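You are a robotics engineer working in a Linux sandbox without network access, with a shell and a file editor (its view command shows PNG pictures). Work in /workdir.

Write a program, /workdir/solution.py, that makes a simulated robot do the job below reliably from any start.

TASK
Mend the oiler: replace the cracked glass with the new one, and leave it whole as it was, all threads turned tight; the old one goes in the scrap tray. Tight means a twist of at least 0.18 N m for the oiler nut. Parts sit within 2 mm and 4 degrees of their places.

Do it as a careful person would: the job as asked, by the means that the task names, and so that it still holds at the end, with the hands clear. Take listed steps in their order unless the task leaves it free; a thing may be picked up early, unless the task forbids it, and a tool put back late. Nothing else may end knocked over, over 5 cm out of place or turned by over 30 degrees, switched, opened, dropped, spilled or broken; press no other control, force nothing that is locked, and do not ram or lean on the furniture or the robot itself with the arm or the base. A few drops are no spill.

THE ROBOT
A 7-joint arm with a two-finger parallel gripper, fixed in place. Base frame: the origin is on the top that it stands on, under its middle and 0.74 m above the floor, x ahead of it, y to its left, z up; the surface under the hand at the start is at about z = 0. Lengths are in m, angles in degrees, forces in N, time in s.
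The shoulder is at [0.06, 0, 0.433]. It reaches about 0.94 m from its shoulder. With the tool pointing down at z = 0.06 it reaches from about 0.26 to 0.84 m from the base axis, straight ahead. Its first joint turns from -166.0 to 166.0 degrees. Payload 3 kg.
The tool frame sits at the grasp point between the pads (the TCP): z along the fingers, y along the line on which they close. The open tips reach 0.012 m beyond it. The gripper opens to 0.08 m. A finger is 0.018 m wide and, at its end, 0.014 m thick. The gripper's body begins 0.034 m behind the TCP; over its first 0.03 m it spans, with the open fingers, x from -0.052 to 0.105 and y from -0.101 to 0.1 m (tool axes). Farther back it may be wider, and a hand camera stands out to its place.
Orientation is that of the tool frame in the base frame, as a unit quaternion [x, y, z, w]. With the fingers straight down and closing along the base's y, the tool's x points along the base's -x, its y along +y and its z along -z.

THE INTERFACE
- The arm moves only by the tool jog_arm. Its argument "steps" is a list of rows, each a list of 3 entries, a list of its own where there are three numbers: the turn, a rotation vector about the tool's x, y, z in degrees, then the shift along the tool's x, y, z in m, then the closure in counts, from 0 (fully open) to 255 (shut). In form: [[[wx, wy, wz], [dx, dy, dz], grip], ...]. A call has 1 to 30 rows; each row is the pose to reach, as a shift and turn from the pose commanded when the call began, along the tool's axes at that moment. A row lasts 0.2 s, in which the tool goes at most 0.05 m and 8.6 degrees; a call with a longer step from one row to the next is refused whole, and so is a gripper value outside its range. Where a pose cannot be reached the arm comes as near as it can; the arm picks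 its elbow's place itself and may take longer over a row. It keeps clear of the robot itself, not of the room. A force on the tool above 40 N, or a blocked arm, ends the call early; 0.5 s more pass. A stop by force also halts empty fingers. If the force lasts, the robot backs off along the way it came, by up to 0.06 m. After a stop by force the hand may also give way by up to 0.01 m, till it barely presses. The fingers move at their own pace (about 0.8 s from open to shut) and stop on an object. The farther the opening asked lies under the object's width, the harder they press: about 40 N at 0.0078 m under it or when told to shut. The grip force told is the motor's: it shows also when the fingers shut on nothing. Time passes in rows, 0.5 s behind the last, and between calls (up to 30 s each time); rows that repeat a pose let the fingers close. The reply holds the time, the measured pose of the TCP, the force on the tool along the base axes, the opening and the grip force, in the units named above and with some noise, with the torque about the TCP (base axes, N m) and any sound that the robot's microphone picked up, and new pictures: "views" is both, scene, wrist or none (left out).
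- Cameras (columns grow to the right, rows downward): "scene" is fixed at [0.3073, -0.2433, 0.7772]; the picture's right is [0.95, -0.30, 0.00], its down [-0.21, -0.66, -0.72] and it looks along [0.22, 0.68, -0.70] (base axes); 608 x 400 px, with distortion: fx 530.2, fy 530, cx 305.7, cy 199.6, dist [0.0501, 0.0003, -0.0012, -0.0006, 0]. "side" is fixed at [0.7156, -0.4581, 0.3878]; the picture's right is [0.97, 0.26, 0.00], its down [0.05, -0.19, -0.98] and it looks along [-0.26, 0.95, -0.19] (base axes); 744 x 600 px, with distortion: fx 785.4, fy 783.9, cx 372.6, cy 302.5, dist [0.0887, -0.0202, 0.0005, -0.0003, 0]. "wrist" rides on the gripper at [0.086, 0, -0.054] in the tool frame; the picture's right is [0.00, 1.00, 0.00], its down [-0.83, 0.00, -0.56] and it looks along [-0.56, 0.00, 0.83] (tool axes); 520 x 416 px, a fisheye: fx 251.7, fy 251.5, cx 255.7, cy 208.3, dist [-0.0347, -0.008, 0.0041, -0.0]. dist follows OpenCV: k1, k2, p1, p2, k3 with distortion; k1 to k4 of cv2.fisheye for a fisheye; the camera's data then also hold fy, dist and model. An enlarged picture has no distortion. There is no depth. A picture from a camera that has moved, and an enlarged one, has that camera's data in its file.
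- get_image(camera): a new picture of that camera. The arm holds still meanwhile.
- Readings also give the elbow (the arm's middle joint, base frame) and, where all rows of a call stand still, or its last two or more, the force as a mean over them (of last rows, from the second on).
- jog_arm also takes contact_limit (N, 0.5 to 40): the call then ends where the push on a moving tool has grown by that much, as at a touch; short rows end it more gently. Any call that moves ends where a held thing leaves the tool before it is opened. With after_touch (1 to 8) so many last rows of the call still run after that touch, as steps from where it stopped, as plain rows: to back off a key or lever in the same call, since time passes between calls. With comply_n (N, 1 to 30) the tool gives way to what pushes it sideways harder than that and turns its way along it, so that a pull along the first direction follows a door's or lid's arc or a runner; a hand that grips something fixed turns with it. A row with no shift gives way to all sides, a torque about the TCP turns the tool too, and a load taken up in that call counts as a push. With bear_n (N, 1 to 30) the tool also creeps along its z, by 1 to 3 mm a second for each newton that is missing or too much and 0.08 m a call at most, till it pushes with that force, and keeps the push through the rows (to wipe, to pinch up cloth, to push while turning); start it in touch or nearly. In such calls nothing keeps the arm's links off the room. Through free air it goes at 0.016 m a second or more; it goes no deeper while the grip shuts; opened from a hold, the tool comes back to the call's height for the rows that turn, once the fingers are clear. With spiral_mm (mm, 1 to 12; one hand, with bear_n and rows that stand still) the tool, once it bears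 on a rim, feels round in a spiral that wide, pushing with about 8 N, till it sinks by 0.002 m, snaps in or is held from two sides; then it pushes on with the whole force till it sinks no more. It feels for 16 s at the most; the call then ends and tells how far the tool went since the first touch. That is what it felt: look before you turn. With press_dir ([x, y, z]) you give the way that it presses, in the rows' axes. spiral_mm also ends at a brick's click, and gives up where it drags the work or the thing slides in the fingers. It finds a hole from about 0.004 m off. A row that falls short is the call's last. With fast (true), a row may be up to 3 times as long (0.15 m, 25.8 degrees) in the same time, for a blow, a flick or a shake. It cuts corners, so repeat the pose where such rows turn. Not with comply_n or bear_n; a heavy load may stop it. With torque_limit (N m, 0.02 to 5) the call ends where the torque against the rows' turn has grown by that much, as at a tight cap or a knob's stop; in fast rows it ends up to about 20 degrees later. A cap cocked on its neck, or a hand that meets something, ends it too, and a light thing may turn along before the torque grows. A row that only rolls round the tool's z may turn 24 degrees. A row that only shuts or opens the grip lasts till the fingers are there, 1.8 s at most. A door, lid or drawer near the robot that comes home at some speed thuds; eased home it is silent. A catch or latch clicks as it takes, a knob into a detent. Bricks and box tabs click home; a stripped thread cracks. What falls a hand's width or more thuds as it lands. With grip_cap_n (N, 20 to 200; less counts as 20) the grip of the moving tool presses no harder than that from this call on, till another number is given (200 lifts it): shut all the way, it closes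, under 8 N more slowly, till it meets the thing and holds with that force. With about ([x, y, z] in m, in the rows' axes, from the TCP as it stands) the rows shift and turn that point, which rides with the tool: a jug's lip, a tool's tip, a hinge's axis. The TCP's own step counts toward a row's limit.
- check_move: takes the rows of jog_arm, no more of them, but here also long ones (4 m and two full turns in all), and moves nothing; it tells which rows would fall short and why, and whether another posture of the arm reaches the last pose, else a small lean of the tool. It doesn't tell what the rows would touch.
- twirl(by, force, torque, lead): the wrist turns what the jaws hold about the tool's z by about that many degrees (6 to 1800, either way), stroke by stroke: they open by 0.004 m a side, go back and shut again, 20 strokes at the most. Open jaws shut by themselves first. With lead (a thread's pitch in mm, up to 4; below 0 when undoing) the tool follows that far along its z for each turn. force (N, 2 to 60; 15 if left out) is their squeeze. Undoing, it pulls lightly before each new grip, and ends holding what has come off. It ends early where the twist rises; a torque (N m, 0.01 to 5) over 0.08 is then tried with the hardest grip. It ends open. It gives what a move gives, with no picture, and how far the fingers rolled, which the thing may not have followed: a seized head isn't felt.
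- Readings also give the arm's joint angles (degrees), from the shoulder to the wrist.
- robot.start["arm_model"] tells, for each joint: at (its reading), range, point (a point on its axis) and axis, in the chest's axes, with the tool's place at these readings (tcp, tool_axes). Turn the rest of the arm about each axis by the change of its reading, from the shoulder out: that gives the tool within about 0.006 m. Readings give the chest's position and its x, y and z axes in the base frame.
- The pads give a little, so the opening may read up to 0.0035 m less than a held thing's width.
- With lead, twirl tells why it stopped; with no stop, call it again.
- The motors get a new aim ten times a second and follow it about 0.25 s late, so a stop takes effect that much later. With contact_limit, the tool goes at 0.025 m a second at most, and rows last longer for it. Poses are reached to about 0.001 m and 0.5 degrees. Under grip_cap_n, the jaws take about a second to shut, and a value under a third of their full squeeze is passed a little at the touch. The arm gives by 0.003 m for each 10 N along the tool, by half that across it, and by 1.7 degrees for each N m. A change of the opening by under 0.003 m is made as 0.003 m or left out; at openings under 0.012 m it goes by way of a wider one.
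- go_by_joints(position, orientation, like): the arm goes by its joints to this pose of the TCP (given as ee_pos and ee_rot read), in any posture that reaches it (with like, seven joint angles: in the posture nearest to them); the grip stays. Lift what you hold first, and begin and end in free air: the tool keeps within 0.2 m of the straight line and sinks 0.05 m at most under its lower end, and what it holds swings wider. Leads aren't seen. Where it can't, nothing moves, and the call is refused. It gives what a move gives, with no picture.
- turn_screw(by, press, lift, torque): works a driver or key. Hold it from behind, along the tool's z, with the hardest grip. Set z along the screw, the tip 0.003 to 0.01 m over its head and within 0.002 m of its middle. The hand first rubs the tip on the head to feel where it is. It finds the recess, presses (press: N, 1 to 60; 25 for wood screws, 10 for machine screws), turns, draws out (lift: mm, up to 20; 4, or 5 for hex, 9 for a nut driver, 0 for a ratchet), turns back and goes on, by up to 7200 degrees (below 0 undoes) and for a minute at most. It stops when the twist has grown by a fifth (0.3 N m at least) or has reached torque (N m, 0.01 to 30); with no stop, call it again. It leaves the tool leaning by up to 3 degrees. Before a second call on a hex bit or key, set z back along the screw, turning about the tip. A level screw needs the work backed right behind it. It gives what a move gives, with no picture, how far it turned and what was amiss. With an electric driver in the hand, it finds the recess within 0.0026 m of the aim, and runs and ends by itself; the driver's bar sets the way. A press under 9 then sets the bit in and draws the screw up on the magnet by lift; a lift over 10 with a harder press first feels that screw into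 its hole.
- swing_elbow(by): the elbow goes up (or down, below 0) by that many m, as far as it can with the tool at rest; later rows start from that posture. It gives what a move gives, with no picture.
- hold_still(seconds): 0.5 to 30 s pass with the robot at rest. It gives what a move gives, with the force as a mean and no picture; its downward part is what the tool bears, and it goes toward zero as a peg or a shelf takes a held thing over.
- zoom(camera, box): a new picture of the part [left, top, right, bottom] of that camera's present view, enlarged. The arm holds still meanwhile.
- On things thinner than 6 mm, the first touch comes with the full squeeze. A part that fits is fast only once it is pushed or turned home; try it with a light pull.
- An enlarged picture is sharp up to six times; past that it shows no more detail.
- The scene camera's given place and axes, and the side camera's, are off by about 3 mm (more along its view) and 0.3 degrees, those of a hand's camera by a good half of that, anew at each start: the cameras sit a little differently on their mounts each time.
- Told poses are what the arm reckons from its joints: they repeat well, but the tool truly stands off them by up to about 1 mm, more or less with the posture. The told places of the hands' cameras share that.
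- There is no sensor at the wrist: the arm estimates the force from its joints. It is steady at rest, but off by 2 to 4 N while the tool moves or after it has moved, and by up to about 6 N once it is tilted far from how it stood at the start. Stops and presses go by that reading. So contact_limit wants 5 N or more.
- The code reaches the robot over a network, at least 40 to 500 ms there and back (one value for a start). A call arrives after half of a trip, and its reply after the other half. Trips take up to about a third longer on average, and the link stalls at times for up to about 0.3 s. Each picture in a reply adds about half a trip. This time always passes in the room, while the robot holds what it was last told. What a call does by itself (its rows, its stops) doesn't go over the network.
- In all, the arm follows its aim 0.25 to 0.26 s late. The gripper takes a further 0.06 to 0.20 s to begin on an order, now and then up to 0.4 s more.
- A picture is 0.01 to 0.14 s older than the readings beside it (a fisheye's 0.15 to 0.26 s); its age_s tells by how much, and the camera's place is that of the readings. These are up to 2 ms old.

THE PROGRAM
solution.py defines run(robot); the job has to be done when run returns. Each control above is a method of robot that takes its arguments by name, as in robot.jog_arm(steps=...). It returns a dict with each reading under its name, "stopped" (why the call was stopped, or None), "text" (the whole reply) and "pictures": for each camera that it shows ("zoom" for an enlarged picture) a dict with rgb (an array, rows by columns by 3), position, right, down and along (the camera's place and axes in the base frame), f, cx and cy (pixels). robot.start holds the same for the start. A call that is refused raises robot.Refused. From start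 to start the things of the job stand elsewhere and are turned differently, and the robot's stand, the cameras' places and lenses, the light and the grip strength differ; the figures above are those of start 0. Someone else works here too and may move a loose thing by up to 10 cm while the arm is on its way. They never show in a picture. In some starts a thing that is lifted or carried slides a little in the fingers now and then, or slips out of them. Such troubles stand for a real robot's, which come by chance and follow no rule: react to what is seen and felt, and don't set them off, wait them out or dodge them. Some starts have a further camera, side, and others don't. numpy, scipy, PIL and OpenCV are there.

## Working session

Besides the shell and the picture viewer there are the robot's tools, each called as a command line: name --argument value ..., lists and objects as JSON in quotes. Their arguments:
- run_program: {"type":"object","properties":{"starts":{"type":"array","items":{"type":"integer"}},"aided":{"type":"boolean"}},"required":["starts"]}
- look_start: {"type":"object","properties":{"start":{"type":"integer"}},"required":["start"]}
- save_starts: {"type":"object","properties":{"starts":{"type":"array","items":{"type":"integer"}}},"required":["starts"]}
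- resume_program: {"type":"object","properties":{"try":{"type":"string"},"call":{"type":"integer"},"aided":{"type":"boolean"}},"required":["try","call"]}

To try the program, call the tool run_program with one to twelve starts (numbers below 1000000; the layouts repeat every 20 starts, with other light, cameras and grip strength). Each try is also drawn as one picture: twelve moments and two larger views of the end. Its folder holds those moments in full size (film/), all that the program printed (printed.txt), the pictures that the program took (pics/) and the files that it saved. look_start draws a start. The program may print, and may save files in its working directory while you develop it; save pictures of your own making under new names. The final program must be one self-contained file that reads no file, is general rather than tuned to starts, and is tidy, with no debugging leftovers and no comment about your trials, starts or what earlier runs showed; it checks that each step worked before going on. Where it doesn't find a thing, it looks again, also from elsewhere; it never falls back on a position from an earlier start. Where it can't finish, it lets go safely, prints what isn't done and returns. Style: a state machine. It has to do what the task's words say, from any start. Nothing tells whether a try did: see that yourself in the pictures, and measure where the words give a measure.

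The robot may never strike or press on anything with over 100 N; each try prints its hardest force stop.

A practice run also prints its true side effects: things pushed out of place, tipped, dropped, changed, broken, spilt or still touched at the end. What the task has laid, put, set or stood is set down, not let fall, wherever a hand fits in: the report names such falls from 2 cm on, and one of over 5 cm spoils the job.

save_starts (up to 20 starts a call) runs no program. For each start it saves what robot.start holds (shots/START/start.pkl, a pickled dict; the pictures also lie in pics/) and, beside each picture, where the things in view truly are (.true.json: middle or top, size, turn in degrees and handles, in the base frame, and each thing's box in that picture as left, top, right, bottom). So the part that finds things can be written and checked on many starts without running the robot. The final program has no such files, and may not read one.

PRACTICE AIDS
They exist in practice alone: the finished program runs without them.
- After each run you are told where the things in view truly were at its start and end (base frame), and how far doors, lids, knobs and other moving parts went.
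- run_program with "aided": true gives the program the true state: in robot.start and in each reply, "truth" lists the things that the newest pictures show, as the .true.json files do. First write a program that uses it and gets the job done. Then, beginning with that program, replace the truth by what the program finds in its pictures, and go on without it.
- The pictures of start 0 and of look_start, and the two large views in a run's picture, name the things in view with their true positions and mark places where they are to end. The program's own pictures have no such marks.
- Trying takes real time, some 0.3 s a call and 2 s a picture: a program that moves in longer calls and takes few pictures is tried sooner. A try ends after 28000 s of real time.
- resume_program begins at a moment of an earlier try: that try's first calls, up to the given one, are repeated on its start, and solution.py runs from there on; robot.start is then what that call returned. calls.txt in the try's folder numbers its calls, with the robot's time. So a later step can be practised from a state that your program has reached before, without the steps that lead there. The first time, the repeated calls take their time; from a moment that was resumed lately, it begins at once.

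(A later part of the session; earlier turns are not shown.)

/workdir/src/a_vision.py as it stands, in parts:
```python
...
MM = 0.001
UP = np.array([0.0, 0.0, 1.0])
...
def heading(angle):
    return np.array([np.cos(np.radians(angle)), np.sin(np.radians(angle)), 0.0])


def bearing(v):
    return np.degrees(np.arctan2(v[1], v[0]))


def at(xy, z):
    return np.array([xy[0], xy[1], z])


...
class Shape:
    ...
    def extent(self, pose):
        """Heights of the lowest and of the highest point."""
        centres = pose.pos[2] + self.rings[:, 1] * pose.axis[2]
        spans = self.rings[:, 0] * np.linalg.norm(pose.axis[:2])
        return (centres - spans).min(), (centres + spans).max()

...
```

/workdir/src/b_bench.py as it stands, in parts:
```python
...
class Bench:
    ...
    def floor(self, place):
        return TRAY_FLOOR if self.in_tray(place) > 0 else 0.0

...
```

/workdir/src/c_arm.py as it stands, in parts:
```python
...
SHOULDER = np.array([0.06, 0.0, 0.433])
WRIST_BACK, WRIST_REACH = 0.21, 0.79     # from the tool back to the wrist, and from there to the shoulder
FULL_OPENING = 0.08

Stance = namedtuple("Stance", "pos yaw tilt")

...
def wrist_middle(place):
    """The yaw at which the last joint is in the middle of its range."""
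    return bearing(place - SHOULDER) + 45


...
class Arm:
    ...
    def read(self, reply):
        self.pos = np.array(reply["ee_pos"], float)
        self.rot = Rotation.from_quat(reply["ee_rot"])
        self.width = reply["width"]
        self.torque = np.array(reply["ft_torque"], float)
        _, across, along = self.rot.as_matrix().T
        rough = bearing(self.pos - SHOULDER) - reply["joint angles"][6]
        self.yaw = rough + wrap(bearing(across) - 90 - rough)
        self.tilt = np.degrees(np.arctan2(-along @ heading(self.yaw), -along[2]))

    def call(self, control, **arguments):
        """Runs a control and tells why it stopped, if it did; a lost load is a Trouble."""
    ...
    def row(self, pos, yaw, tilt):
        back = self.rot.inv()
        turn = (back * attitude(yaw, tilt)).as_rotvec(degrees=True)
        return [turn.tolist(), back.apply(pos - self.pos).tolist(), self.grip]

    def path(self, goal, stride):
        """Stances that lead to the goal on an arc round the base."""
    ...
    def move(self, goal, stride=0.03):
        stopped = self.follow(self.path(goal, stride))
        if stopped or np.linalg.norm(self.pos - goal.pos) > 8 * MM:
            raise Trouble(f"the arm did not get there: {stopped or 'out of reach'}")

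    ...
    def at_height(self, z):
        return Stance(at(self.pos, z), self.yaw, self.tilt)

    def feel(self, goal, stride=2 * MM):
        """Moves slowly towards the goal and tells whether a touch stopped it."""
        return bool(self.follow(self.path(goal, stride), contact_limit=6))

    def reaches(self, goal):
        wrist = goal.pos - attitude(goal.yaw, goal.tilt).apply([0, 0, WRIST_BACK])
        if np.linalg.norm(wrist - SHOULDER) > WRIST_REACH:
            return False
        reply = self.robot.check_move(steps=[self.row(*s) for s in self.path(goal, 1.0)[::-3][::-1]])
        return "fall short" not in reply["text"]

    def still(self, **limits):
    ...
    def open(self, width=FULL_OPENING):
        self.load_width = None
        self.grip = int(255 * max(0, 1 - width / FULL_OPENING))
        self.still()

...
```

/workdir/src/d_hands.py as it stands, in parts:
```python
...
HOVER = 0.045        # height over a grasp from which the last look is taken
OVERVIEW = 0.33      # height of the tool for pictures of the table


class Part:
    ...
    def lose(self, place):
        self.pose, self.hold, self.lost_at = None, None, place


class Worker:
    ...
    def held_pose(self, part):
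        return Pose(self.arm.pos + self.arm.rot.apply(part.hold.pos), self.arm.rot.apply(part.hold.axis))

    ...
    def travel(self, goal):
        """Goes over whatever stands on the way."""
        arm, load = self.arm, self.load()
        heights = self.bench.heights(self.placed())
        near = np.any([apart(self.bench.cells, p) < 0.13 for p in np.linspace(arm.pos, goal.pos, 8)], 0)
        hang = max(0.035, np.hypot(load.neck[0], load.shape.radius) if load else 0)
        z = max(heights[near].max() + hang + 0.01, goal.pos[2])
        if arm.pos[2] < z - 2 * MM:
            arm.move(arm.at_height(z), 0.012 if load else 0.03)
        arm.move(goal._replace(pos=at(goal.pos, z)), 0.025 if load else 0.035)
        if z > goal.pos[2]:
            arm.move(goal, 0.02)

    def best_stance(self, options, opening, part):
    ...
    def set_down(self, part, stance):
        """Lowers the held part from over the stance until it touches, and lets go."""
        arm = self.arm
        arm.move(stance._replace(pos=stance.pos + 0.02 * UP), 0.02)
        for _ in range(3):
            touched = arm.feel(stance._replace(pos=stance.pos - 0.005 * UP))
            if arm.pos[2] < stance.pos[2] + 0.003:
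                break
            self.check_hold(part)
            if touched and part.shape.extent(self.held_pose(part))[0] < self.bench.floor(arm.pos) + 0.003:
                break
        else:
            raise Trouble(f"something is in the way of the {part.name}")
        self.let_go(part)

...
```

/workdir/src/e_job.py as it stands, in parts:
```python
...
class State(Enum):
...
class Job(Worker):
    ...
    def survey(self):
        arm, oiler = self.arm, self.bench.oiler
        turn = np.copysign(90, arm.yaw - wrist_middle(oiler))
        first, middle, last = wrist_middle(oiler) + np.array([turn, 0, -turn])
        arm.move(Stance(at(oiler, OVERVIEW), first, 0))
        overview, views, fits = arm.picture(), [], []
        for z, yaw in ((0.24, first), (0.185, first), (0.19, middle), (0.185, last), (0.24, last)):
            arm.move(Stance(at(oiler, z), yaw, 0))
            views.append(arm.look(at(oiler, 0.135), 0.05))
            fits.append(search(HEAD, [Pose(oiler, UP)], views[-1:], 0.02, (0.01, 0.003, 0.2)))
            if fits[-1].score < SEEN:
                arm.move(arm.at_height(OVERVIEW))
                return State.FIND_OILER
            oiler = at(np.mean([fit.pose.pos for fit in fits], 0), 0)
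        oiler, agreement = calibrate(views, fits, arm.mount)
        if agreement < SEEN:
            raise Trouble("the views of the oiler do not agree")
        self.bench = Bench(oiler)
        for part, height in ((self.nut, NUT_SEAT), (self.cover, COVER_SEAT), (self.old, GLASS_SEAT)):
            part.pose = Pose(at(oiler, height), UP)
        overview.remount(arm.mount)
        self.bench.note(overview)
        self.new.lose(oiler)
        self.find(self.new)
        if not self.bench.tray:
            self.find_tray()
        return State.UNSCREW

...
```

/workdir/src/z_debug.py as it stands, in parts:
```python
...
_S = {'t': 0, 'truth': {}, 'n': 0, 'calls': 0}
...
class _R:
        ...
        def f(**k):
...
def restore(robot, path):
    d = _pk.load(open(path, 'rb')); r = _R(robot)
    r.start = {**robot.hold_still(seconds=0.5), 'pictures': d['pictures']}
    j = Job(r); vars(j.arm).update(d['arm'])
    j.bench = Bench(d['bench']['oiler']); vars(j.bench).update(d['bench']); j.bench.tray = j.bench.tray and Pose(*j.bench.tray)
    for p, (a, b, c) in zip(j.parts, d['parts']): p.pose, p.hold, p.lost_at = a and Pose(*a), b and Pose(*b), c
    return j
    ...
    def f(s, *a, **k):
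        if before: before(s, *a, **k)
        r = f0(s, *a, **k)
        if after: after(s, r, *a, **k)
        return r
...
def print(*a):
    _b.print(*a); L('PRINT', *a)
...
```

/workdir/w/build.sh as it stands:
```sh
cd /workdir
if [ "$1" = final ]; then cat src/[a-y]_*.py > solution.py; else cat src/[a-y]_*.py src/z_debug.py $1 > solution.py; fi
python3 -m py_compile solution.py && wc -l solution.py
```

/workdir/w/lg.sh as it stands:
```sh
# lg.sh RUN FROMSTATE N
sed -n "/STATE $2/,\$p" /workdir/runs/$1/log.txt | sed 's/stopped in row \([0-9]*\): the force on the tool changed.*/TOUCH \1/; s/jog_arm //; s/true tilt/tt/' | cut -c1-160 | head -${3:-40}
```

```bash
cd /workdir && python3 - <<'E'
def sub(f,a,b):
    s=open(f).read(); assert s.count(a)==1,(f,a,s.count(a)); open(f,'w').write(s.replace(a,b))
sub('src/c_arm.py','''        self.width = reply["width"]
''','''        self.width = reply["width"]
        self.joints = reply["joint angles"]
''')
sub('src/c_arm.py','''- reply["joint angles"][6]''','''- self.joints[6]''')
sub('src/c_arm.py','''FULL_OPENING = 0.08
''','''FULL_OPENING = 0.08
OVERVIEW = 0.33                          # height of the tool for pictures of the table
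''')
sub('src/d_hands.py','''OVERVIEW = 0.33      # height of the tool for pictures of the table
''','')
sub('src/c_arm.py','''    def reaches(self, goal):
''','''    def unwind(self):
        """Brings the elbow back over the arm, well up in the air, if it has wandered round the shoulder."""
        if abs(self.joints[2]) > 70:
            self.move(self.at_height(max(self.pos[2], OVERVIEW)))
            azimuth = bearing(self.pos - SHOULDER)
            self.call("go_by_joints", position=self.pos.tolist(), orientation=self.rot.as_quat().tolist(),
                      like=[azimuth, 0, 0, self.joints[3], 0, 45, azimuth - self.yaw])

    def reaches(self, goal):
        """Whether the arm can come down on the goal from above, with some way to spare."""
''')
sub('src/c_arm.py','''        reply = self.robot.check_move(steps=[self.row(*s) for s in self.path(goal, 1.0)[::-3][::-1]])
        return "fall short" not in reply["text"]
''','''        way = [s._replace(pos=at(s.pos, 0.2)) for s in self.path(goal, 1.0)[::-3][::-1]]
        way.append(goal._replace(pos=goal.pos - 0.008 * UP))
        return "fall short" not in self.robot.check_move(steps=[self.row(*s) for s in way])["text"]
''')
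sub('src/d_hands.py','''        if z > goal.pos[2]:
            arm.move(goal, 0.02)
''','''        arm.unwind()
        if arm.pos[2] > goal.pos[2] + 2 * MM:
            arm.move(goal, 0.02)
''')
sub('src/e_job.py','''        arm.move(Stance(at(oiler, OVERVIEW), first, 0))
''','''        arm.move(Stance(at(oiler, OVERVIEW), first, 0))
        arm.unwind()
''')
sub('src/d_hands.py','''            if touched and part.shape.extent(self.held_pose(part))[0] < self.bench.floor(arm.pos) + 0.003:
                break''','''            gap = part.shape.extent(self.held_pose(part))[0] - self.bench.floor(arm.pos)
            if gap < 0.003:
                break''')
sub('src/d_hands.py','''            touched = arm.feel(stance._replace''','''            arm.feel(stance._replace''')
E
cat > w/x1.py <<'E'

def run(robot):
    j = restore(robot, '/workdir/runs/030_start26/state179.pkl'); arm = j.arm
    print(arm.pos, arm.yaw, arm.joints); arm.unwind(); print(arm.pos, arm.yaw, arm.joints, _S['t'])
    j.nut.lose(np.array([0.057,0.578,0])); j.run(State.FIT_NUT)
E
sh w/build.sh w/x1.py
```

```text
1397 solution.py
```

resume_program --try "030_start26" --call 192 --aided true

```text
start 26: the program ran to its end; ended at 806 s after 134 calls; force stops 0; side effects: none; picture: runs/033_start26/film.png
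truly, at the start (base frame, m): glass middle [0.302, 0.504, 0.028], turned 34.0 degrees; oiler cover middle [0.157, 0.479, 0.128], turned 45.0 degrees; oiler nut middle [0.157, 0.479, 0.147], turned 45.0 degrees; cracked glass middle [0.157, 0.479, 0.096], turned 45.0 degrees; scrap tray top [0.104, 0.305, 0.004], turned 40.0 degrees
truly, at the end (base frame, m): glass middle [0.157, 0.48, 0.096], turned 34.0 degrees; oiler cover middle [0.157, 0.48, 0.128], turned 44.0 degrees; oiler nut middle [0.157, 0.479, 0.147], turned 87.0 degrees; cracked glass middle [0.105, 0.312, 0.032], turned 15.0 degrees; scrap tray top [0.104, 0.305, 0.004], turned 40.0 degrees; scrap tray middle [0.104, 0.305, 0.011], turned 40.0 degrees
[0.0567 0.578  0.3301] 225.17772411640613 [-49.6, -15.6, 138.3, 118.8, 13.7, 50.2, -144.3]
[0.0561 0.5781 0.3299] 225.0282656531911 [86.5, 11.9, 4.0, 118.8, -0.9, 49.4, -134.0] 464.1
The oiler is mended, its nut took 0.29 N m, and the old glass is in the tray.
```

```bash
cd /workdir && sh w/build.sh && cat > w/sum.sh <<'E'
# sum.sh RUNPREFIX : one line per try + notable events
for d in /workdir/runs/$1_*; do echo "== $(basename $d) $(tail -1 $d/calls.txt | cut -d' ' -f1,2) finds $(grep -c ' find ' $d/log.txt) checks $(grep -c 'check would' $d/log.txt) unwind $(grep -c go_by $d/joints.txt) spiral $(grep -c spiral $d/log.txt) minscore $(grep -E 'settle|hold' $d/log.txt | grep -o 'score [0-9.]*' | sort | head -2 | cut -c7- | tr '\n' ' ')"; done
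E
```

```text
1392 solution.py
```

run_program --starts '[32,33,34,35,36,37,38,39,40,41,44,45]' --aided true

```text
start 32: the program ran to its end; ended at 720 s after 274 calls; force stops 0; side effects: none; picture: runs/034_start32/film.png
truly, at the start (base frame, m): glass middle [0.33, 0.545, 0.028], turned 72.0 degrees; oiler cover middle [0.128, 0.55, 0.128], turned -90.0 degrees; oiler nut middle [0.128, 0.55, 0.147], turned -90.0 degrees; cracked glass middle [0.128, 0.55, 0.096], turned -90.0 degrees; scrap tray top [0.13, 0.783, 0.004], turned -73.0 degrees
truly, at the end (base frame, m): glass middle [0.128, 0.55, 0.096], turned 73.0 degrees; oiler cover middle [0.128, 0.549, 0.128], turned -89.0 degrees; oiler nut middle [0.128, 0.55, 0.147], turned -29.0 degrees; cracked glass middle [0.13, 0.782, 0.032], turned -61.0 degrees; scrap tray top [0.13, 0.783, 0.004], turned -73.0 degrees; scrap tray middle [0.13, 0.783, 0.011], turned -73.0 degrees
The oiler is mended, its nut took 0.27 N m, and the old glass is in the tray.

start 33: the program ran to its end; ended at 642 s after 274 calls; force stops 0; side effects: none; picture: runs/034_start33/film.png
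truly, at the start (base frame, m): glass middle [0.686, 0.124, 0.028], turned -3.0 degrees; oiler cover middle [0.55, 0.072, 0.128], turned -180.0 degrees; oiler nut middle [0.55, 0.072, 0.147], turned -180.0 degrees; cracked glass middle [0.55, 0.072, 0.096], turned -180.0 degrees; scrap tray top [0.727, 0.006, 0.004], turned -178.0 degrees; scrap tray middle [0.727, 0.006, 0.011], turned -178.0 degrees
truly, at the end (base frame, m): glass middle [0.55, 0.072, 0.096], turned -2.0 degrees; oiler cover middle [0.55, 0.072, 0.128], turned 150.0 degrees; oiler nut middle [0.55, 0.072, 0.147], turned 44.0 degrees; cracked glass middle [0.722, 0.005, 0.032], turned 180.0 degrees; scrap tray top [0.727, 0.006, 0.004], turned -178.0 degrees; scrap tray middle [0.727, 0.006, 0.011], turned -178.0 degrees
The oiler is mended, its nut took 0.29 N m, and the old glass is in the tray.

start 34: the program ran to its end; ended at 697 s after 268 calls; force stops 0; side effects: none; picture: runs/034_start34/film.png
truly, at the start (base frame, m): glass middle [0.593, 0.304, 0.028], turned 34.0 degrees; oiler cover middle [0.55, 0.178, 0.128], turned 0.0 degrees; oiler nut middle [0.55, 0.178, 0.147], turned 0.0 degrees; cracked glass middle [0.55, 0.178, 0.096], turned 0.0 degrees; scrap tray top [0.435, 0.309, 0.004], turned -35.0 degrees
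truly, at the end (base frame, m): glass middle [0.55, 0.178, 0.096], turned 31.0 degrees; oiler cover middle [0.55, 0.178, 0.128], turned 1.0 degrees; oiler nut middle [0.55, 0.178, 0.147], turned 15.0 degrees; cracked glass middle [0.435, 0.307, 0.032], turned -4.0 degrees; scrap tray top [0.435, 0.309, 0.004], turned -35.0 degrees; scrap tray middle [0.435, 0.309, 0.011], turned -35.0 degrees
The oiler is mended, its nut took 0.30 N m, and the old glass is in the tray.

start 35: the program ran to its end; ended at 684 s after 266 calls; force stops 0; side effects: none; picture: runs/034_start35/film.png
truly, at the start (base frame, m): glass middle [0.522, 0.289, 0.028], turned -117.0 degrees; oiler cover middle [0.55, 0.178, 0.128], turned 0.0 degrees; oiler nut middle [0.55, 0.178, 0.147], turned 0.0 degrees; cracked glass middle [0.55, 0.178, 0.096], turned 0.0 degrees; scrap tray top [0.303, 0.225, 0.004], turned -21.0 degrees; scrap tray middle [0.303, 0.225, 0.011], turned -21.0 degrees; parts bin middle [0.07, 0.528, 0.063], turned 88.0 degrees
truly, at the end (base frame, m): glass middle [0.55, 0.178, 0.096], turned -117.0 degrees; oiler cover middle [0.55, 0.178, 0.128], turned 0.0 degrees; oiler nut middle [0.55, 0.178, 0.147], turned -178.0 degrees; cracked glass middle [0.315, 0.218, 0.032], turned 53.0 degrees; scrap tray top [0.303, 0.225, 0.004], turned -21.0 degrees; scrap tray middle [0.303, 0.225, 0.011], turned -21.0 degrees
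The oiler is mended, its nut took 0.33 N m, and the old glass is in the tray.

start 36: the program ran to its end; ended at 976 s after 391 calls; force stops 1, the hardest at 48 N; side effects: none; picture: runs/034_start36/film.png
truly, at the start (base frame, m): glass middle [0.485, 0.322, 0.028], turned -35.0 degrees; oiler cover middle [0.45, 0.178, 0.128], turned 0.0 degrees; oiler nut middle [0.45, 0.178, 0.147], turned 0.0 degrees; cracked glass middle [0.45, 0.178, 0.096], turned 0.0 degrees; scrap tray top [0.248, 0.261, 0.004], turned 12.0 degrees; scrap tray middle [0.248, 0.261, 0.011], turned 12.0 degrees; parts bin middle [-0.03, 0.528, 0.063], turned 88.0 degrees
truly, at the end (base frame, m): 
Trying to lay the nut aside: the part has slipped out of the fingers.
Trying to set the nut on its thread: the part has slipped out of the fingers.
Trying to set the nut on its thread: the part has slipped out of the fingers.
Trying to set the nut on its thread: the part has slipped out of the fingers.
Trying to set the nut on its thread: the part has slipped out of the fingers.
Trying to set the nut on its thread: the part has slipped out of the fingers.
Trying to set the nut on its thread: the arm did not get there: stopped in row 3: the force on the tool passed its limit at 48 N (the readings are from after the stop); the commanded pose is now the measured one.
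Trying to set the nut on its thread: the part has slipped out of the fingers.
Not done: set the nut on its thread; screw the nut down; turn the nut tight; check the work.

start 37: the program ran to its end; ended at 729 s after 260 calls; force stops 0; side effects: none; picture: runs/034_start37/film.png
truly, at the start (base frame, m): glass middle [0.664, 0.2, 0.028], turned 78.0 degrees; oiler cover middle [0.55, 0.128, 0.128], turned 0.0 degrees; oiler nut middle [0.55, 0.128, 0.147], turned 0.0 degrees; cracked glass middle [0.55, 0.128, 0.096], turned 0.0 degrees; scrap tray top [0.433, 0.285, 0.004], turned 9.0 degrees
truly, at the end (base frame, m): glass middle [0.55, 0.128, 0.096], turned 78.0 degrees; oiler cover middle [0.551, 0.128, 0.128], turned 1.0 degrees; oiler nut middle [0.55, 0.128, 0.147], turned 44.0 degrees; cracked glass middle [0.434, 0.283, 0.032], turned 0.0 degrees; scrap tray top [0.433, 0.285, 0.004], turned 9.0 degrees; scrap tray middle [0.433, 0.285, 0.011], turned 9.0 degrees
The oiler is mended, its nut took 0.28 N m, and the old glass is in the tray.

start 38: the program ran to its end; ended at 686 s after 271 calls; force stops 0; side effects: none; picture: runs/034_start38/film.png
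truly, at the start (base frame, m): glass middle [0.411, 0.508, 0.028], turned -135.0 degrees; oiler cover middle [0.227, 0.48, 0.128], turned 45.0 degrees; oiler nut middle [0.227, 0.48, 0.147], turned 45.0 degrees; cracked glass middle [0.227, 0.48, 0.096], turned 45.0 degrees; scrap tray top [0.069, 0.471, 0.004], turned 47.0 degrees; scrap tray middle [0.069, 0.471, 0.011], turned 47.0 degrees
truly, at the end (base frame, m): glass middle [0.227, 0.48, 0.096], turned -135.0 degrees; oiler cover middle [0.227, 0.48, 0.128], turned 16.0 degrees; oiler nut middle [0.227, 0.48, 0.147], turned 82.0 degrees; cracked glass middle [0.074, 0.474, 0.032], turned 45.0 degrees; scrap tray top [0.069, 0.471, 0.004], turned 47.0 degrees; scrap tray middle [0.069, 0.471, 0.011], turned 47.0 degrees
The oiler is mended, its nut took 0.29 N m, and the old glass is in the tray.

start 39: the program ran to its end; ended at 910 s after 390 calls; force stops 0; side effects: none; picture: runs/034_start39/film.png
truly, at the start (base frame, m): glass middle [0.09, 0.553, 0.028], turned -9.0 degrees; oiler cover middle [0.228, 0.409, 0.128], turned 45.0 degrees; oiler nut middle [0.228, 0.409, 0.147], turned 45.0 degrees; cracked glass middle [0.228, 0.409, 0.096], turned 45.0 degrees; scrap tray top [0.075, 0.302, 0.004], turned 44.0 degrees
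truly, at the end (base frame, m): glass middle [0.228, 0.409, 0.096], turned -9.0 degrees; oiler cover middle [0.227, 0.409, 0.128], turned 1.0 degrees; oiler nut middle [0.228, 0.409, 0.147], turned 79.0 degrees; cracked glass middle [0.082, 0.303, 0.032], turned 14.0 degrees; scrap tray top [0.075, 0.302, 0.004], turned 44.0 degrees; scrap tray middle [0.075, 0.302, 0.011], turned 44.0 degrees
Trying to put the cracked glass in the scrap tray: the arm did not get there: out of reach.
Trying to put the cracked glass in the scrap tray: something is in the way of the cracked glass.
Trying to put the cracked glass in the scrap tray: the arm did not get there: out of reach.
Trying to put the cracked glass in the scrap tray: something is in the way of the cracked glass.
Trying to put the cracked glass in the scrap tray: the arm did not get there: out of reach.
The oiler is mended, its nut took 0.28 N m, and the old glass is in the tray.

start 40: the program ran to its end; ended at 690 s after 271 calls; force stops 0; side effects: none; picture: runs/034_start40/film.png
truly, at the start (base frame, m): glass middle [0.751, 0.271, 0.028], turned -65.0 degrees; oiler cover middle [0.55, 0.228, 0.128], turned 0.0 degrees; oiler nut middle [0.55, 0.228, 0.147], turned 0.0 degrees; cracked glass middle [0.55, 0.228, 0.096], turned 0.0 degrees; scrap tray top [0.45, 0.384, 0.004], turned 0.0 degrees
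truly, at the end (base frame, m): glass middle [0.55, 0.228, 0.096], turned -65.0 degrees; oiler cover middle [0.55, 0.227, 0.128], turned 2.0 degrees; oiler nut middle [0.55, 0.228, 0.147], turned 8.0 degrees; cracked glass middle [0.451, 0.381, 0.032], turned 0.0 degrees; scrap tray top [0.45, 0.384, 0.004], turned 0.0 degrees; scrap tray middle [0.45, 0.384, 0.011], turned 0.0 degrees
The oiler is mended, its nut took 0.30 N m, and the old glass is in the tray.

start 41: the program ran to its end; ended at 717 s after 268 calls; force stops 0; side effects: none; picture: runs/034_start41/film.png
truly, at the start (base frame, m): glass middle [0.5, 0.297, 0.028], turned 47.0 degrees; oiler cover middle [0.409, 0.369, 0.128], turned -135.0 degrees; oiler nut middle [0.409, 0.369, 0.147], turned -135.0 degrees; cracked glass middle [0.409, 0.369, 0.096], turned -135.0 degrees; scrap tray top [0.436, 0.519, 0.004], turned -172.0 degrees
truly, at the end (base frame, m): glass middle [0.409, 0.37, 0.096], turned 47.0 degrees; oiler cover middle [0.409, 0.37, 0.128], turned -151.0 degrees; oiler nut middle [0.409, 0.369, 0.147], turned 133.0 degrees; cracked glass middle [0.446, 0.511, 0.032], turned -135.0 degrees; scrap tray top [0.436, 0.519, 0.004], turned -172.0 degrees; scrap tray middle [0.436, 0.519, 0.011], turned -172.0 degrees
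The oiler is mended, its nut took 0.29 N m, and the old glass is in the tray.

start 44: the program ran to its end; ended at 706 s after 269 calls; force stops 0; side effects: none; picture: runs/034_start44/film.png
truly, at the start (base frame, m): glass middle [0.551, -0.015, 0.028], turned 128.0 degrees; oiler cover middle [0.55, 0.178, 0.128], turned 0.0 degrees; oiler nut middle [0.55, 0.178, 0.147], turned 0.0 degrees; cracked glass middle [0.55, 0.178, 0.096], turned 0.0 degrees; scrap tray top [0.473, 0.316, 0.004], turned -2.0 degrees
truly, at the end (base frame, m): glass middle [0.55, 0.178, 0.096], turned 127.0 degrees; oiler cover middle [0.55, 0.178, 0.128], turned -2.0 degrees; oiler nut middle [0.55, 0.178, 0.147], turned 166.0 degrees; cracked glass middle [0.477, 0.315, 0.032], turned 0.0 degrees; scrap tray top [0.473, 0.316, 0.004], turned -2.0 degrees; scrap tray middle [0.473, 0.316, 0.011], turned -2.0 degrees
The oiler is mended, its nut took 0.31 N m, and the old glass is in the tray.

start 45: the program ran to its end; ended at 744 s after 263 calls; force stops 0; side effects: none; picture: runs/034_start45/film.png
truly, at the start (base frame, m): glass middle [0.329, 0.236, 0.028], turned 49.0 degrees; oiler cover middle [0.409, 0.369, 0.128], turned -135.0 degrees; oiler nut middle [0.409, 0.369, 0.147], turned -135.0 degrees; cracked glass middle [0.409, 0.369, 0.096], turned -135.0 degrees; scrap tray top [0.548, 0.542, 0.004], turned -100.0 degrees
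truly, at the end (base frame, m): glass middle [0.409, 0.37, 0.096], turned 52.0 degrees; oiler cover middle [0.409, 0.37, 0.128], turned -154.0 degrees; oiler nut middle [0.409, 0.369, 0.147], turned 121.0 degrees; cracked glass middle [0.547, 0.541, 0.032], turned -133.0 degrees; scrap tray top [0.548, 0.542, 0.004], turned -100.0 degrees; scrap tray middle [0.548, 0.542, 0.011], turned -100.0 degrees
The oiler is mended, its nut took 0.30 N m, and the old glass is in the tray.
```

```bash
cd /workdir && sh w/sum.sh 034; sh w/lg.sh 034_start36 PARK_NUT 22 | cut -c1-170; echo ...; sh w/lg.sh 034_start36 FIT_NUT 100 | grep -v -E 'tray|STATE' | cut -c1-175
```

```text
== 034_start32 274 719.6 finds 2 checks 0 unwind 1 spiral 0 minscore 0.19 0.61 
== 034_start33 274 641.7 finds 1 checks 0 unwind 0 spiral 0 minscore 0.62 0.63 
== 034_start34 268 696.6 finds 1 checks 0 unwind 0 spiral 1 minscore 0.57 0.65 
== 034_start35 266 684.1 finds 1 checks 0 unwind 0 spiral 0 minscore 0.63 0.66 
== 034_start36 391 976.3 finds 7 checks 0 unwind 2 spiral 0 minscore 0.56 0.58 
== 034_start37 260 729.0 finds 1 checks 0 unwind 0 spiral 0 minscore 0.57 0.61 
== 034_start38 271 686.3 finds 1 checks 3 unwind 0 spiral 0 minscore 0.63 0.63 
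== 034_start39 390 910.1 finds 1 checks 3 unwind 2 spiral 0 minscore 0.43 0.55 
== 034_start40 271 689.7 finds 1 checks 0 unwind 0 spiral 1 minscore 0.59 0.64 
== 034_start41 268 716.7 finds 1 checks 0 unwind 1 spiral 0 minscore 0.42 0.57 
== 034_start44 269 705.7 finds 2 checks 0 unwind 1 spiral 0 minscore 0.25 0.42 
== 034_start45 263 743.8 finds 1 checks 0 unwind 1 spiral 0 minscore 0.64 0.66 
 241.2 STATE PARK_NUT #56 cpu 10
 241.2   stance [426.1 39.6 14.5] yaw 109 (58) tilt 0
 242.9    #58 {} [449.8 177.1 197.3] w 0.0 F [-1.3, 0.6, 0.4] g 33.3 tz 0.01  stopped in row 3: the held thing left the tool; the commanded pose is now the meas
 242.9 PRINT Trying to lay the nut aside: the part has slipped out of the fingers.
 245.7 STATE PARK_NUT #60 cpu 10
 245.7  find nut [449.8 177.1 197.3]
 257.2   v016 tray True [253.9 259.9 4.0]
 258.9   v017 settle nut score 0.61 ev 77 [449.7 177.4 145.8] lean 0.0 y 1.00/0.61 ERR [-0.3 -0.6 -1.2] tt 0
 258.9 STATE UNSCREW #68 cpu 13
 269.9   v018 settle nut score 0.85 ev 134 [450.2 177.7 146.6] lean 0.0 y 0.91/0.36 ERR [0.2 -0.3 -0.4] tt 0
 269.9   nut yaw 29.0
 347.9    #77 twirl {'by': -1080, 'force': 40, 'lead': -1.25} [450.1 177.7 164.8] w 41.9 F [-1.3, -1.6, 0.4] g 0.1 tz 0.0  
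 347.9 STATE UNSCREW #77 cpu 13
 357.1   v019 settle nut score 0.85 ev 134 [450.0 177.5 146.5] lean 0.0 y 0.91/0.36 ERR [0.0 -0.5 -0.5] tt 0
 357.1   nut yaw 31.0
 419.0    #86 twirl {'by': -1080, 'force': 40, 'lead': -1.25} [450.2 177.6 169.2] w 27.0 F [0.5, -1.3, -1.6] g 43.2 tz 0.02  it has come off its thread and is s
 419.0 STATE PARK_NUT #86 cpu 14
 419.0   stance [426.1 39.6 14.5] yaw 114 (63) tilt 1
 428.2   v020 tray True [259.2 255.5 4.0]
 433.5    #94 {'contact_limit': 6} [426.2 39.1 16.6] w 27.0 F [0.3, 0.1, 0.5] g 43.1 tz 0.09  TOUCH 12
 437.5   v021 settle nut score 0.87 ev 139 [426.5 38.7 -0.0] lean 0.0 y 0.96/0.00 ERR [-0.5 -0.3 -0.0] tt 0
 437.5 STATE PARK_NUT #98 cpu 15
...
 590.5   stance [426.5 38.7 14.5] yaw 114 (63) tilt -0
 598.9   v036 settle nut score 0.86 ev 138 [426.3 38.6 0.0] lean 0.0 y 0.98/0.00 ERR [-0.7 -0.4 0.0] tt 0
 604.2    #210 {'contact_limit': 6} [426.6 38.8 14.4] w 47.5 F [0.0, -1.4, 0.0] g 0.0 tz 0.12  
 606.1    #211 {'grip_cap_n': 30} [426.7 38.9 14.4] w 27.2 F [0.1, -1.5, 0.1] g 28.9 tz 0.12  
 606.1  picked nut [0.0 0.0 14.4]
 608.5    #212 {} [426.4 38.6 98.8] w 7.2 F [0.5, 1.6, 0.0] g 0.1 tz 0.05  stopped in row 8: the held thing left the tool; the commanded pose is now the measure
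 608.5 PRINT Trying to set the nut on its thread: the part has slipped out of the fingers.
 611.5  find nut [426.4 38.6 98.8]
 618.0   v038 settle nut score 0.64 ev 86 [442.1 80.2 -8.3] lean 2.2 y 0.90/0.00 ERR [-1.0 0.5 -8.3] tt 180
 618.0   stance [441.9 80.7 12.2] yaw 66 (9) tilt 1
 628.2   v039 settle nut score 0.58 ev 68 [441.2 75.8 0.0] lean 0.0 y 0.63/0.00 ERR [-1.8 -4.2 0.0] tt 180
 628.2   stance [441.2 75.8 14.5] yaw 81 (25) tilt -0
 636.5   v040 settle nut score 0.77 ev 116 [442.6 79.1 -3.4] lean 0.6 y 0.89/0.00 ERR [-0.4 -0.8 -3.4] tt 180
 636.5   stance [442.6 79.2 14.1] yaw 81 (24) tilt 1
 644.5   v041 settle nut score 0.79 ev 120 [442.5 79.1 -3.4] lean 0.6 y 0.87/0.00 ERR [-0.5 -0.8 -3.4] tt 180
 650.7    #244 {'contact_limit': 6} [442.6 79.4 14.3] w 48.0 F [0.9, -1.1, 0.5] g 0.1 tz -0.04  
 652.6    #245 {'grip_cap_n': 30} [442.4 79.5 14.3] w 27.1 F [0.2, -1.2, -0.5] g 28.0 tz 0.04  
 652.6  picked nut [0.3 -0.0 17.7]
 660.3   v042 hold nut [-0.1 0.0 17.9] pitch 0.2 at [450.9 177.8 164.6] score 0.69 ERR [-0.1 -0.2 -3.4] tt 180
 665.9    #254 {'contact_limit': 6} [450.2 177.9 161.1] w 27.0 F [0.0, 1.8, -1.3] g 27.3 tz -0.05  TOUCH 7
 667.1   v043 hold nut [-0.0 -0.0 18.7] pitch 0.2 at [450.1 178.0 142.4] score 0.66 ERR [0.2 -0.1 -4.6] tt 180
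 671.5   v044 settle nut score 0.80 ev 124 [450.3 177.6 142.7] lean 0.0 y 0.95/0.44 ERR [0.3 -0.4 -4.3] tt 180
 676.6   v045 settle nut score 0.80 ev 122 [450.2 177.7 142.6] lean 0.0 y 0.95/0.40 ERR [0.2 -0.3 -4.4] tt 180
 676.6   nut yaw -108.0
 746.5    #269 twirl {'by': 1080, 'force': 20, 'lead': 1.25, 'torque': 0.2} [450.2 178.2 153.0] w 42.6 F [-1.1, -0.8, 0.2] g 0.2 tz 0.13  
 755.7   v046 settle nut score 0.80 ev 123 [449.9 177.6 139.0] lean 0.0 y 0.97/0.44 ERR [-0.1 -0.4 -4.0] tt 180
 755.7   nut yaw -107.0
 826.0    #278 twirl {'by': 1080, 'force': 20, 'lead': 1.25, 'torque': 0.2} [450.3 177.8 148.9] w 42.6 F [0.4, 0.1, -0.7] g 0.1 tz 0.05  
 835.2   v047 settle nut score 0.81 ev 126 [450.1 177.6 135.3] lean 0.0 y 0.95/0.48 ERR [0.1 -0.4 -3.7] tt 180
 835.2   nut yaw -106.0
 835.2   stance [450.1 177.6 152.8] yaw 69 (-0) tilt -0
 840.5   v048 settle nut score 0.84 ev 133 [450.1 177.6 135.2] lean 0.0 y 0.94/0.50 ERR [0.1 -0.4 -3.8] tt 180
 846.6    #293 {'contact_limit': 6} [449.8 177.4 153.1] w 47.6 F [1.5, -1.3, 0.4] g 0.0 tz -0.02  
 848.5    #294 {'grip_cap_n': 30} [450.1 177.3 153.2] w 27.4 F [1.1, -0.9, -0.1] g 28.1 tz -0.01  
 848.5  picked nut [-0.3 0.0 18.0]
 849.9    #295 {} [449.7 177.1 187.8] w 10.2 F [1.7, 0.1, -0.3] g 0.0 tz -0.04  stopped in row 4: the held thing left the tool; the commanded pose is now the me
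 849.9 PRINT Trying to set the nut on its thread: the part has slipped out of the fingers.
 852.6  find nut [449.7 177.1 187.8]
 860.2   v050 settle nut score 0.65 ev 86 [448.8 178.2 138.2] lean 2.6 y 1.00/0.77 ERR [-0.9 0.1 -0.8] tt 180
 871.0   v051 settle nut score 0.80 ev 123 [450.0 177.7 135.2] lean 0.0 y 0.95/0.48 ERR [-0.0 -0.3 -3.8] tt 180
 871.0   nut yaw -97.0
 871.0   stance [450.0 177.7 152.7] yaw 70 (0) tilt -0
 876.2   v052 settle nut score 0.81 ev 126 [450.1 177.6 135.1] lean 0.0 y 0.94/0.51 ERR [0.1 -0.4 -3.9] tt 180
 882.5    #318 {'contact_limit': 6} [450.7 178.3 152.4] w 48.4 F [1.4, -0.5, -1.5] g 0.1 tz -0.05  
 884.9    #319 {'grip_cap_n': 30} [450.3 178.4 152.3] w 26.6 F [1.3, -0.3, -1.0] g 25.7 tz -0.1  
 884.9  picked nut [0.8 -0.0 17.2]
 886.3    #320 {} [450.6 178.0 188.9] w 10.6 F [0.2, 0.7, -3.9] g 0.0 tz -0.02  stopped in row 4: the held thing left the tool; the commanded pose is now the me
 886.3 PRINT Trying to set the nut on its thread: the part has slipped out of the fingers.
 889.3  find nut [450.6 178.0 188.9]
 896.8   v054 settle nut score 0.66 ev 89 [452.9 177.1 141.0] lean 5.0 y 1.00/0.78 
 896.8   stance [451.8 176.7 155.5] yaw 160 (90) tilt 4
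 903.8   v055 settle nut score 0.78 ev 118 [450.3 177.5 135.3] lean 0.0 y 0.98/0.57 
 903.8   stance [450.3 177.5 152.8] yaw 160 (90) tilt -0
 908.0   v056 settle nut score 0.79 ev 121 [450.4 177.5 135.4] lean 0.0 y 0.98/0.56 
 914.0    #342 {'contact_limit': 6} [450.0 178.2 152.2] w 48.0 F [-0.3, -0.6, -1.5] g 0.0 tz 0.0  
 915.9    #343 {'grip_cap_n': 30} [450.3 177.6 152.3] w 26.6 F [-1.2, -0.6, -0.7] g 27.1 tz 0.05  
 915.9  picked nut [0.2 0.0 16.9]
 917.3    #344 {} [450.3 178.4 189.5] w 13.4 F [-1.0, 0.0, -0.5] g 0.1 tz -0.01  stopped in row 4: the held thing left the tool; the commanded pose is now the m
 917.3 PRINT Trying to set the nut on its thread: the part has slipped out of the fingers.
 920.1  find nut [450.3 178.4 189.5]
 925.4   v058 settle nut score 0.65 ev 85 [453.0 177.3 140.9] lean 5.2 y 1.00/0.78 
 925.4   stance [451.7 176.9 155.4] yaw 160 (90) tilt 4
 932.1   v059 settle nut score 0.79 ev 119 [450.3 177.7 135.4] lean 0.0 y 0.98/0.57 
 932.1   stance [450.3 177.7 152.9] yaw 160 (90) tilt -0
 936.4   v060 settle nut score 0.78 ev 118 [450.4 177.5 135.5] lean 0.0 y 0.98/0.57 
 942.4    #366 {'contact_limit': 6} [450.4 177.6 153.7] w 47.8 F [-0.1, 0.4, -0.8] g 0.0 tz 0.03  
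 944.8    #367 {'grip_cap_n': 30} [450.2 177.6 153.6] w 26.6 F [0.0, 0.3, -0.2] g 26.0 tz 0.01  
 944.8  picked nut [0.3 0.0 18.1]
 946.3    #368 {} [449.6 177.9 189.7] w 4.2 F [0.2, -0.6, -2.0] g 0.1 tz 0.02  stopped in row 4: the held thing left the tool; the commanded pose is now the mea
 946.3 PRINT Trying to set the nut on its thread: the part has slipped out of the fingers.
 949.3  find nut [449.6 177.9 189.7]
 954.6   v062 settle nut score 0.60 ev 73 [450.2 177.4 136.2] lean 0.0 y 1.00/0.79 ERR [0.2 -0.6 -2.8] tt 180
 954.6   stance [450.2 177.4 153.7] yaw 159 (90) tilt -0
 961.5   v063 settle nut score 0.76 ev 113 [450.2 177.6 135.2] lean 0.0 y 0.98/0.56 ERR [0.2 -0.4 -3.8] tt 180
 967.7    #385 {'contact_limit': 6} [450.6 177.9 153.1] w 48.0 F [-0.8, 0.1, -1.4] g 0.1 tz -0.18  
 969.6    #386 {'grip_cap_n': 30} [450.7 177.7 152.9] w 26.6 F [-1.0, 0.0, -1.5] g 28.1 tz -0.15  
 969.6  picked nut [-0.4 0.0 17.7]
 970.9    #387 {} [449.6 177.7 157.5] w 26.5 F [-0.8, -1.8, -0.6] g 23.1 tz -0.18  stopped in row 3: the force on the tool passed its limit at 48 N (the reading
 970.9 PRINT Trying to set the nut on its thread: the arm did not get there: stopped in row 3: the force on the tool passed its limit at 48 N (the readings are 
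 970.9   stance [426.2 39.2 17.7] yaw 115 (63) tilt -0
 972.7    #389 {} [449.2 177.8 186.9] w 0.7 F [-2.1, -1.0, -1.1] g 0.1 tz -0.04  stopped in row 4: the held thing left the tool; the commanded pose is now the m
 972.7 PRINT Trying to set the nut on its thread: the part has slipped out of the fingers.
```

```bash
cd /workdir && sh w/lg.sh 034_start39 SCRAP 75 | grep -v -E 'grip_cap|STATE' | cut -c1-175 | head -48; for s in 34 40; do grep -B7 -A3 spiral runs/034_start$s/log.txt | sed 's/stopped in row \([0-9]*\): the force on the tool changed.*/TOUCH \1/; s/jog_arm //' | cut -c1-200; done
```

```text
 323.6   stance [227.5 408.8 121.0] yaw 168 (55) tilt 0
 333.2   v021 settle cracked glass score 0.65 ev 335 [227.4 408.7 67.7] lean 0.1 y 0.69/0.27 ERR [-0.6 -0.3 -0.8] tt 0
 340.6    #107 {'contact_limit': 6} [227.3 409.1 120.8] w 70.0 F [0.1, 0.4, 1.5] g 0.0 tz 0.05  
 342.7  picked cracked glass [-0.5 0.0 52.6]
 342.7    check would fall short: row 2 (row 2: the arm would meet the robot's body; short by 0.019 m and 0.0 degrees; no clea
 342.7    check would fall short: row 2 (row 2: the arm would meet the robot's body; short by 0.015 m and 0.0 degrees; no clea
 342.7    check would fall short: row 2 (row 2: the arm would meet the robot's body; short by 0.019 m and 0.0 degrees; no clea
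 342.7   stance [76.9 304.4 56.6] yaw 138 (6) tilt 0
 353.2   v022 tray True [77.5 300.8 4.0]
 355.7 PRINT Trying to put the cracked glass in the scrap tray: the arm did not get there: out of reach.
 355.7   stance [374.6 393.7 52.6] yaw 138 (41) tilt 0
 366.0   v023 tray True [82.5 303.7 4.0]
 372.0    #126 {'contact_limit': 6} [374.6 394.5 52.1] w 49.0 F [0.5, -0.1, 0.8] g 23.5 tz 0.08  TOUCH 13
 376.6   v024 settle cracked glass score 0.70 ev 420 [373.8 394.0 -0.1] lean 0.1 y 0.34/0.00 ERR [-0.2 -0.0 -0.6] tt 0
 376.6   stance [373.8 394.0 52.9] yaw 138 (41) tilt -0
 384.2   v025 settle cracked glass score 0.70 ev 422 [374.0 393.5 -0.3] lean 0.1 y 0.34/0.00 ERR [0.0 -0.5 -0.8] tt 0
 391.6    #141 {'contact_limit': 6} [373.8 394.3 53.2] w 68.9 F [1.0, -0.7, 0.6] g 0.2 tz 0.12  
 393.6  picked cracked glass [1.2 0.0 53.3]
 393.6   stance [81.9 304.2 57.3] yaw 138 (7) tilt -0
 404.9   v026 tray True [77.3 300.4 4.0]
 409.3    #150 {'contact_limit': 6} [82.2 304.4 83.2] w 49.0 F [-0.2, -0.1, 0.7] g 23.3 tz 0.12  
 410.6   v027 hold cracked glass [1.0 0.0 53.0] pitch -0.3 at [82.6 304.1 30.2] score 0.55 ERR [-0.3 0.0 -0.3] tt 0
 412.9    #153 {'contact_limit': 6} [82.2 304.6 80.9] w 49.0 F [-0.5, -0.3, 0.4] g 23.3 tz -0.01  
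 414.3   v028 hold cracked glass [1.2 0.0 53.0] pitch -0.3 at [82.8 304.1 27.9] score 0.43 ERR [-0.2 0.0 0.4] tt 0
 416.7    #156 {'contact_limit': 6} [82.2 304.6 78.7] w 49.0 F [-0.3, -1.7, 0.3] g 23.0 tz -0.01  
 418.0   v029 hold cracked glass [1.3 0.0 52.8] pitch -0.3 at [82.8 304.1 25.8] score 0.56 ERR [-0.1 0.0 0.3] tt 0
 418.0 PRINT Trying to put the cracked glass in the scrap tray: something is in the way of the cracked glass.
 418.0   stance [376.8 400.4 52.9] yaw 138 (41) tilt -0
 422.3 PRINT Trying to put the cracked glass in the scrap tray: the arm did not get there: out of reach.
 422.3   stance [376.8 400.4 52.9] yaw 137 (41) tilt -0
 431.0   v030 tray True [82.7 302.9 4.0]
 437.1    #168 {'contact_limit': 6} [376.8 401.0 53.0] w 49.0 F [-0.2, -0.6, 0.6] g 23.0 tz 0.22  TOUCH 13
 441.8   v031 settle cracked glass score 0.70 ev 420 [377.2 399.9 -0.2] lean 0.1 y 0.35/0.00 ERR [0.2 -0.1 -0.7] tt 0
 441.8   stance [377.2 399.9 52.8] yaw 138 (41) tilt -0
 449.3   v032 settle cracked glass score 0.70 ev 417 [376.9 399.8 -0.2] lean 0.1 y 0.33/0.00 ERR [-0.1 -0.3 -0.7] tt 0
 455.7    #182 {'contact_limit': 6} [376.5 400.1 53.0] w 68.9 F [-0.1, -0.9, 0.8] g 0.0 tz 0.31  
 457.7  picked cracked glass [0.7 0.0 53.1]
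 457.7   stance [82.3 303.3 57.1] yaw 137 (7) tilt -0
 469.3   v033 tray True [77.8 300.9 4.0]
 473.6    #191 {'contact_limit': 6} [82.4 303.7 82.9] w 49.0 F [-0.5, -0.7, 0.7] g 23.1 tz 0.21  
 474.9   v034 hold cracked glass [0.8 0.0 53.1] pitch -0.0 at [82.8 303.2 29.8] score 0.60 ERR [-0.1 0.2 0.3] tt 0
 477.3    #194 {'contact_limit': 6} [82.2 303.8 81.6] w 49.0 F [-0.6, -0.4, 0.4] g 23.4 tz 0.27  
 478.6   v035 hold cracked glass [0.8 0.0 52.8] pitch 0.0 at [82.6 303.2 28.8] score 0.60 ERR [-0.3 0.2 0.3] tt 0
 480.8    #197 {'contact_limit': 6} [82.2 303.8 81.6] w 49.0 F [-0.6, -0.6, 0.6] g 23.6 tz 0.27  
 482.1   v036 hold cracked glass [0.9 0.0 52.8] pitch 0.0 at [82.7 303.3 28.8] score 0.56 ERR [-0.2 0.2 0.3] tt 0
 482.1 PRINT Trying to put the cracked glass in the scrap tray: something is in the way of the cracked glass.
 482.1   stance [376.9 400.4 52.8] yaw 138 (41) tilt 0
 486.1 PRINT Trying to put the cracked glass in the scrap tray: the arm did not get there: out of reach.
 442.1    #185 {'contact_limit': 6} [527.5 39.6 14.3] w 48.1 F [2.7, 2.8, 0.8] g 0.0 tz 0.15  
 443.8    #186 {'grip_cap_n': 30} [527.5 39.6 14.3] w 27.4 F [2.7, 2.8, 0.9] g 26.5 tz 0.14  
 443.8  picked nut [-0.4 0.0 14.3]
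 451.9   v034 hold nut [-0.5 0.0 14.4] pitch 0.5 at [550.3 177.9 163.8] score 0.74 ERR [0.2 -0.1 -0.2] true tilt 1
 457.2    #195 {'contact_limit': 6} [550.7 177.1 164.4] w 27.4 F [0.7, 1.1, -0.2] g 26.3 tz -0.03  TOUCH 6
 458.5   v035 hold nut [-0.6 0.0 14.2] pitch 0.5 at [550.6 177.6 150.3] score 0.72 ERR [-0.4 -0.4 0.3] true tilt 1
 464.0    #201 {'contact_limit': 6} [549.8 176.8 160.8] w 27.4 F [0.7, 2.6, -1.2] g 26.6 tz 0.12  TOUCH 7
 470.6    #202 {'bear_n': 10, 'spiral_mm': 5} [549.8 177.1 159.5] w 27.4 F [1.6, 2.5, 0.7] g 26.5 tz 0.18  stopped in row 2: it sank and bears again, or is held from two sides; the commanded pose i
 471.9   v036 hold nut [-0.6 -0.0 13.3] pitch 1.3 at [549.7 177.6 146.2] score 0.90 ERR [-0.3 -0.5 -0.8] true tilt 0
 476.4   v037 settle nut score 0.81 ev 126 [549.7 177.1 146.5] lean 0.0 y 0.97/0.44 ERR [-0.3 -0.9 -0.5] true tilt 0
 476.4 STATE FIT_NUT #208 cpu 23
 394.7    #156 {'contact_limit': 6} [622.4 107.0 22.4] w 42.1 F [0.9, 2.0, 0.5] g 0.1 tz -0.08  
 397.1    #157 {'grip_cap_n': 30} [622.5 107.1 22.5] w 21.6 F [-0.3, 3.9, 0.2] g 24.2 tz -0.03  
 397.1  picked cover [0.2 0.0 22.7]
 404.8   v030 hold cover [-0.2 0.0 22.1] pitch -0.1 at [550.8 228.0 163.7] score 0.76 ERR [-0.2 -0.1 0.7] true tilt 0
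 410.4    #166 {'contact_limit': 6} [551.1 226.9 167.0] w 21.6 F [1.0, 3.3, -3.3] g 24.2 tz -0.01  TOUCH 8
 411.6   v031 hold cover [-0.4 0.0 22.4] pitch 0.3 at [551.1 227.3 144.5] score 0.70 ERR [0.1 0.2 0.5] true tilt 1
 420.5    #172 {'contact_limit': 6} [550.6 227.9 139.3] w 21.6 F [-2.1, 2.3, 0.4] g 25.5 tz 0.11  TOUCH 22
 426.4    #173 {'bear_n': 10, 'spiral_mm': 5} [550.0 227.2 138.4] w 21.6 F [0.4, 2.0, -0.6] g 24.4 tz 0.0  stopped in row 2: it sank and bears again, or is held from two sides; the commanded pose i
 427.8   v032 hold cover [-0.2 0.0 21.5] pitch 0.4 at [550.1 227.5 117.0] score 0.65 ERR [0.0 0.4 -0.0] true tilt 0
 432.6   v033 settle cover score 0.84 ev 289 [549.7 227.3 116.5] lean 0.0 y 0.90/0.11 ERR [-0.3 0.3 -0.5] true tilt 0
 432.6 STATE FIT_COVER #179 cpu 21
```

```bash
cd /workdir && sed -n '108,120p' runs/034_start39/calls.txt | tr '\n' ';'; grep -E '^#11[0-9] ' runs/034_start39/joints.txt; ls runs/034_start39/state* | tr '\n' ' ' | cut -c1-400; cat > w/x1.py <<'E'

def run(robot):
    j = restore(robot, '/workdir/runs/034_start39/state000.pkl'.replace('000', sorted(f[-7:-4] for f in __import__('glob').glob('/workdir/runs/034_start39/state*'))[8])); arm = j.arm
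    print(arm.pos, arm.yaw, arm.joints); arm.grip = 255
    for rep in range(2):
      for dy in range(-135, 136, 30):
        out = []
        for r in (0.25, 0.27, 0.29, 0.31, 0.33):
            p = at(r * heading(75), 0.057); g = Stance(p, wrist_middle(p) + dy, 0)
            way = [s._replace(pos=at(s.pos, 0.15)) for s in arm.path(g, 1.0)[::-3][::-1]] + [g._replace(pos=at(p, z)) for z in (0.12, 0.09, 0.057)]
            t = robot.check_move(steps=[arm.row(*s) for s in way])['text']
            out.append('ok' if 'fall short' not in t else t.split('short by ')[1][:5])
        print(dy, out)
      if rep == 0:
        print(t); arm.call('swing_elbow', by=0.2); print(arm.joints)
E
sh w/build.sh w/x1.py
```

```text
108 342.7 s jog_arm;109 343.1 s check_move;110 343.4 s check_move;111 343.7 s check_move;112 344.0 s check_move;113 346.8 s jog_arm;114 349.6 s jog_arm;115 351.9 s jog_arm;116 353.2 s hold_still;117 353.6 s get_image;118 355.7 s jog_arm;119 356.1 s check_move;120 359.3 s jog_arm;#113 jog_arm [227.6 408.6 220.2] [5.9, 12.1, 58.3, 148.0, -23.6, 27.4, -82.9]
#114 jog_arm [77.5 304.6 222.0] [35.8, -23.6, 64.5, 169.8, 47.4, 29.7, -83.0]
#115 jog_arm [76.8 303.8 147.1] [-39.1, -12.6, 141.7, 165.8, 57.9, 8.8, -92.2]
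#118 jog_arm [77.0 305.1 94.0] [-57.5, -26.1, 163.0, 155.4, 90.0, 7.1, -120.7]
runs/034_start39/state000.pkl runs/034_start39/state007.pkl runs/034_start39/state033.pkl runs/034_start39/state042.pkl runs/034_start39/state051.pkl runs/034_start39/state060.pkl runs/034_start39/state072.pkl runs/034_start39/state096.pkl runs/034_start39/state130.pkl runs/034_start39/state172.pkl runs/034_start39/state215.pkl runs/034_start39/state238.pkl runs/034_start39/state265.pkl runs/034_s
1407 solution.py
```

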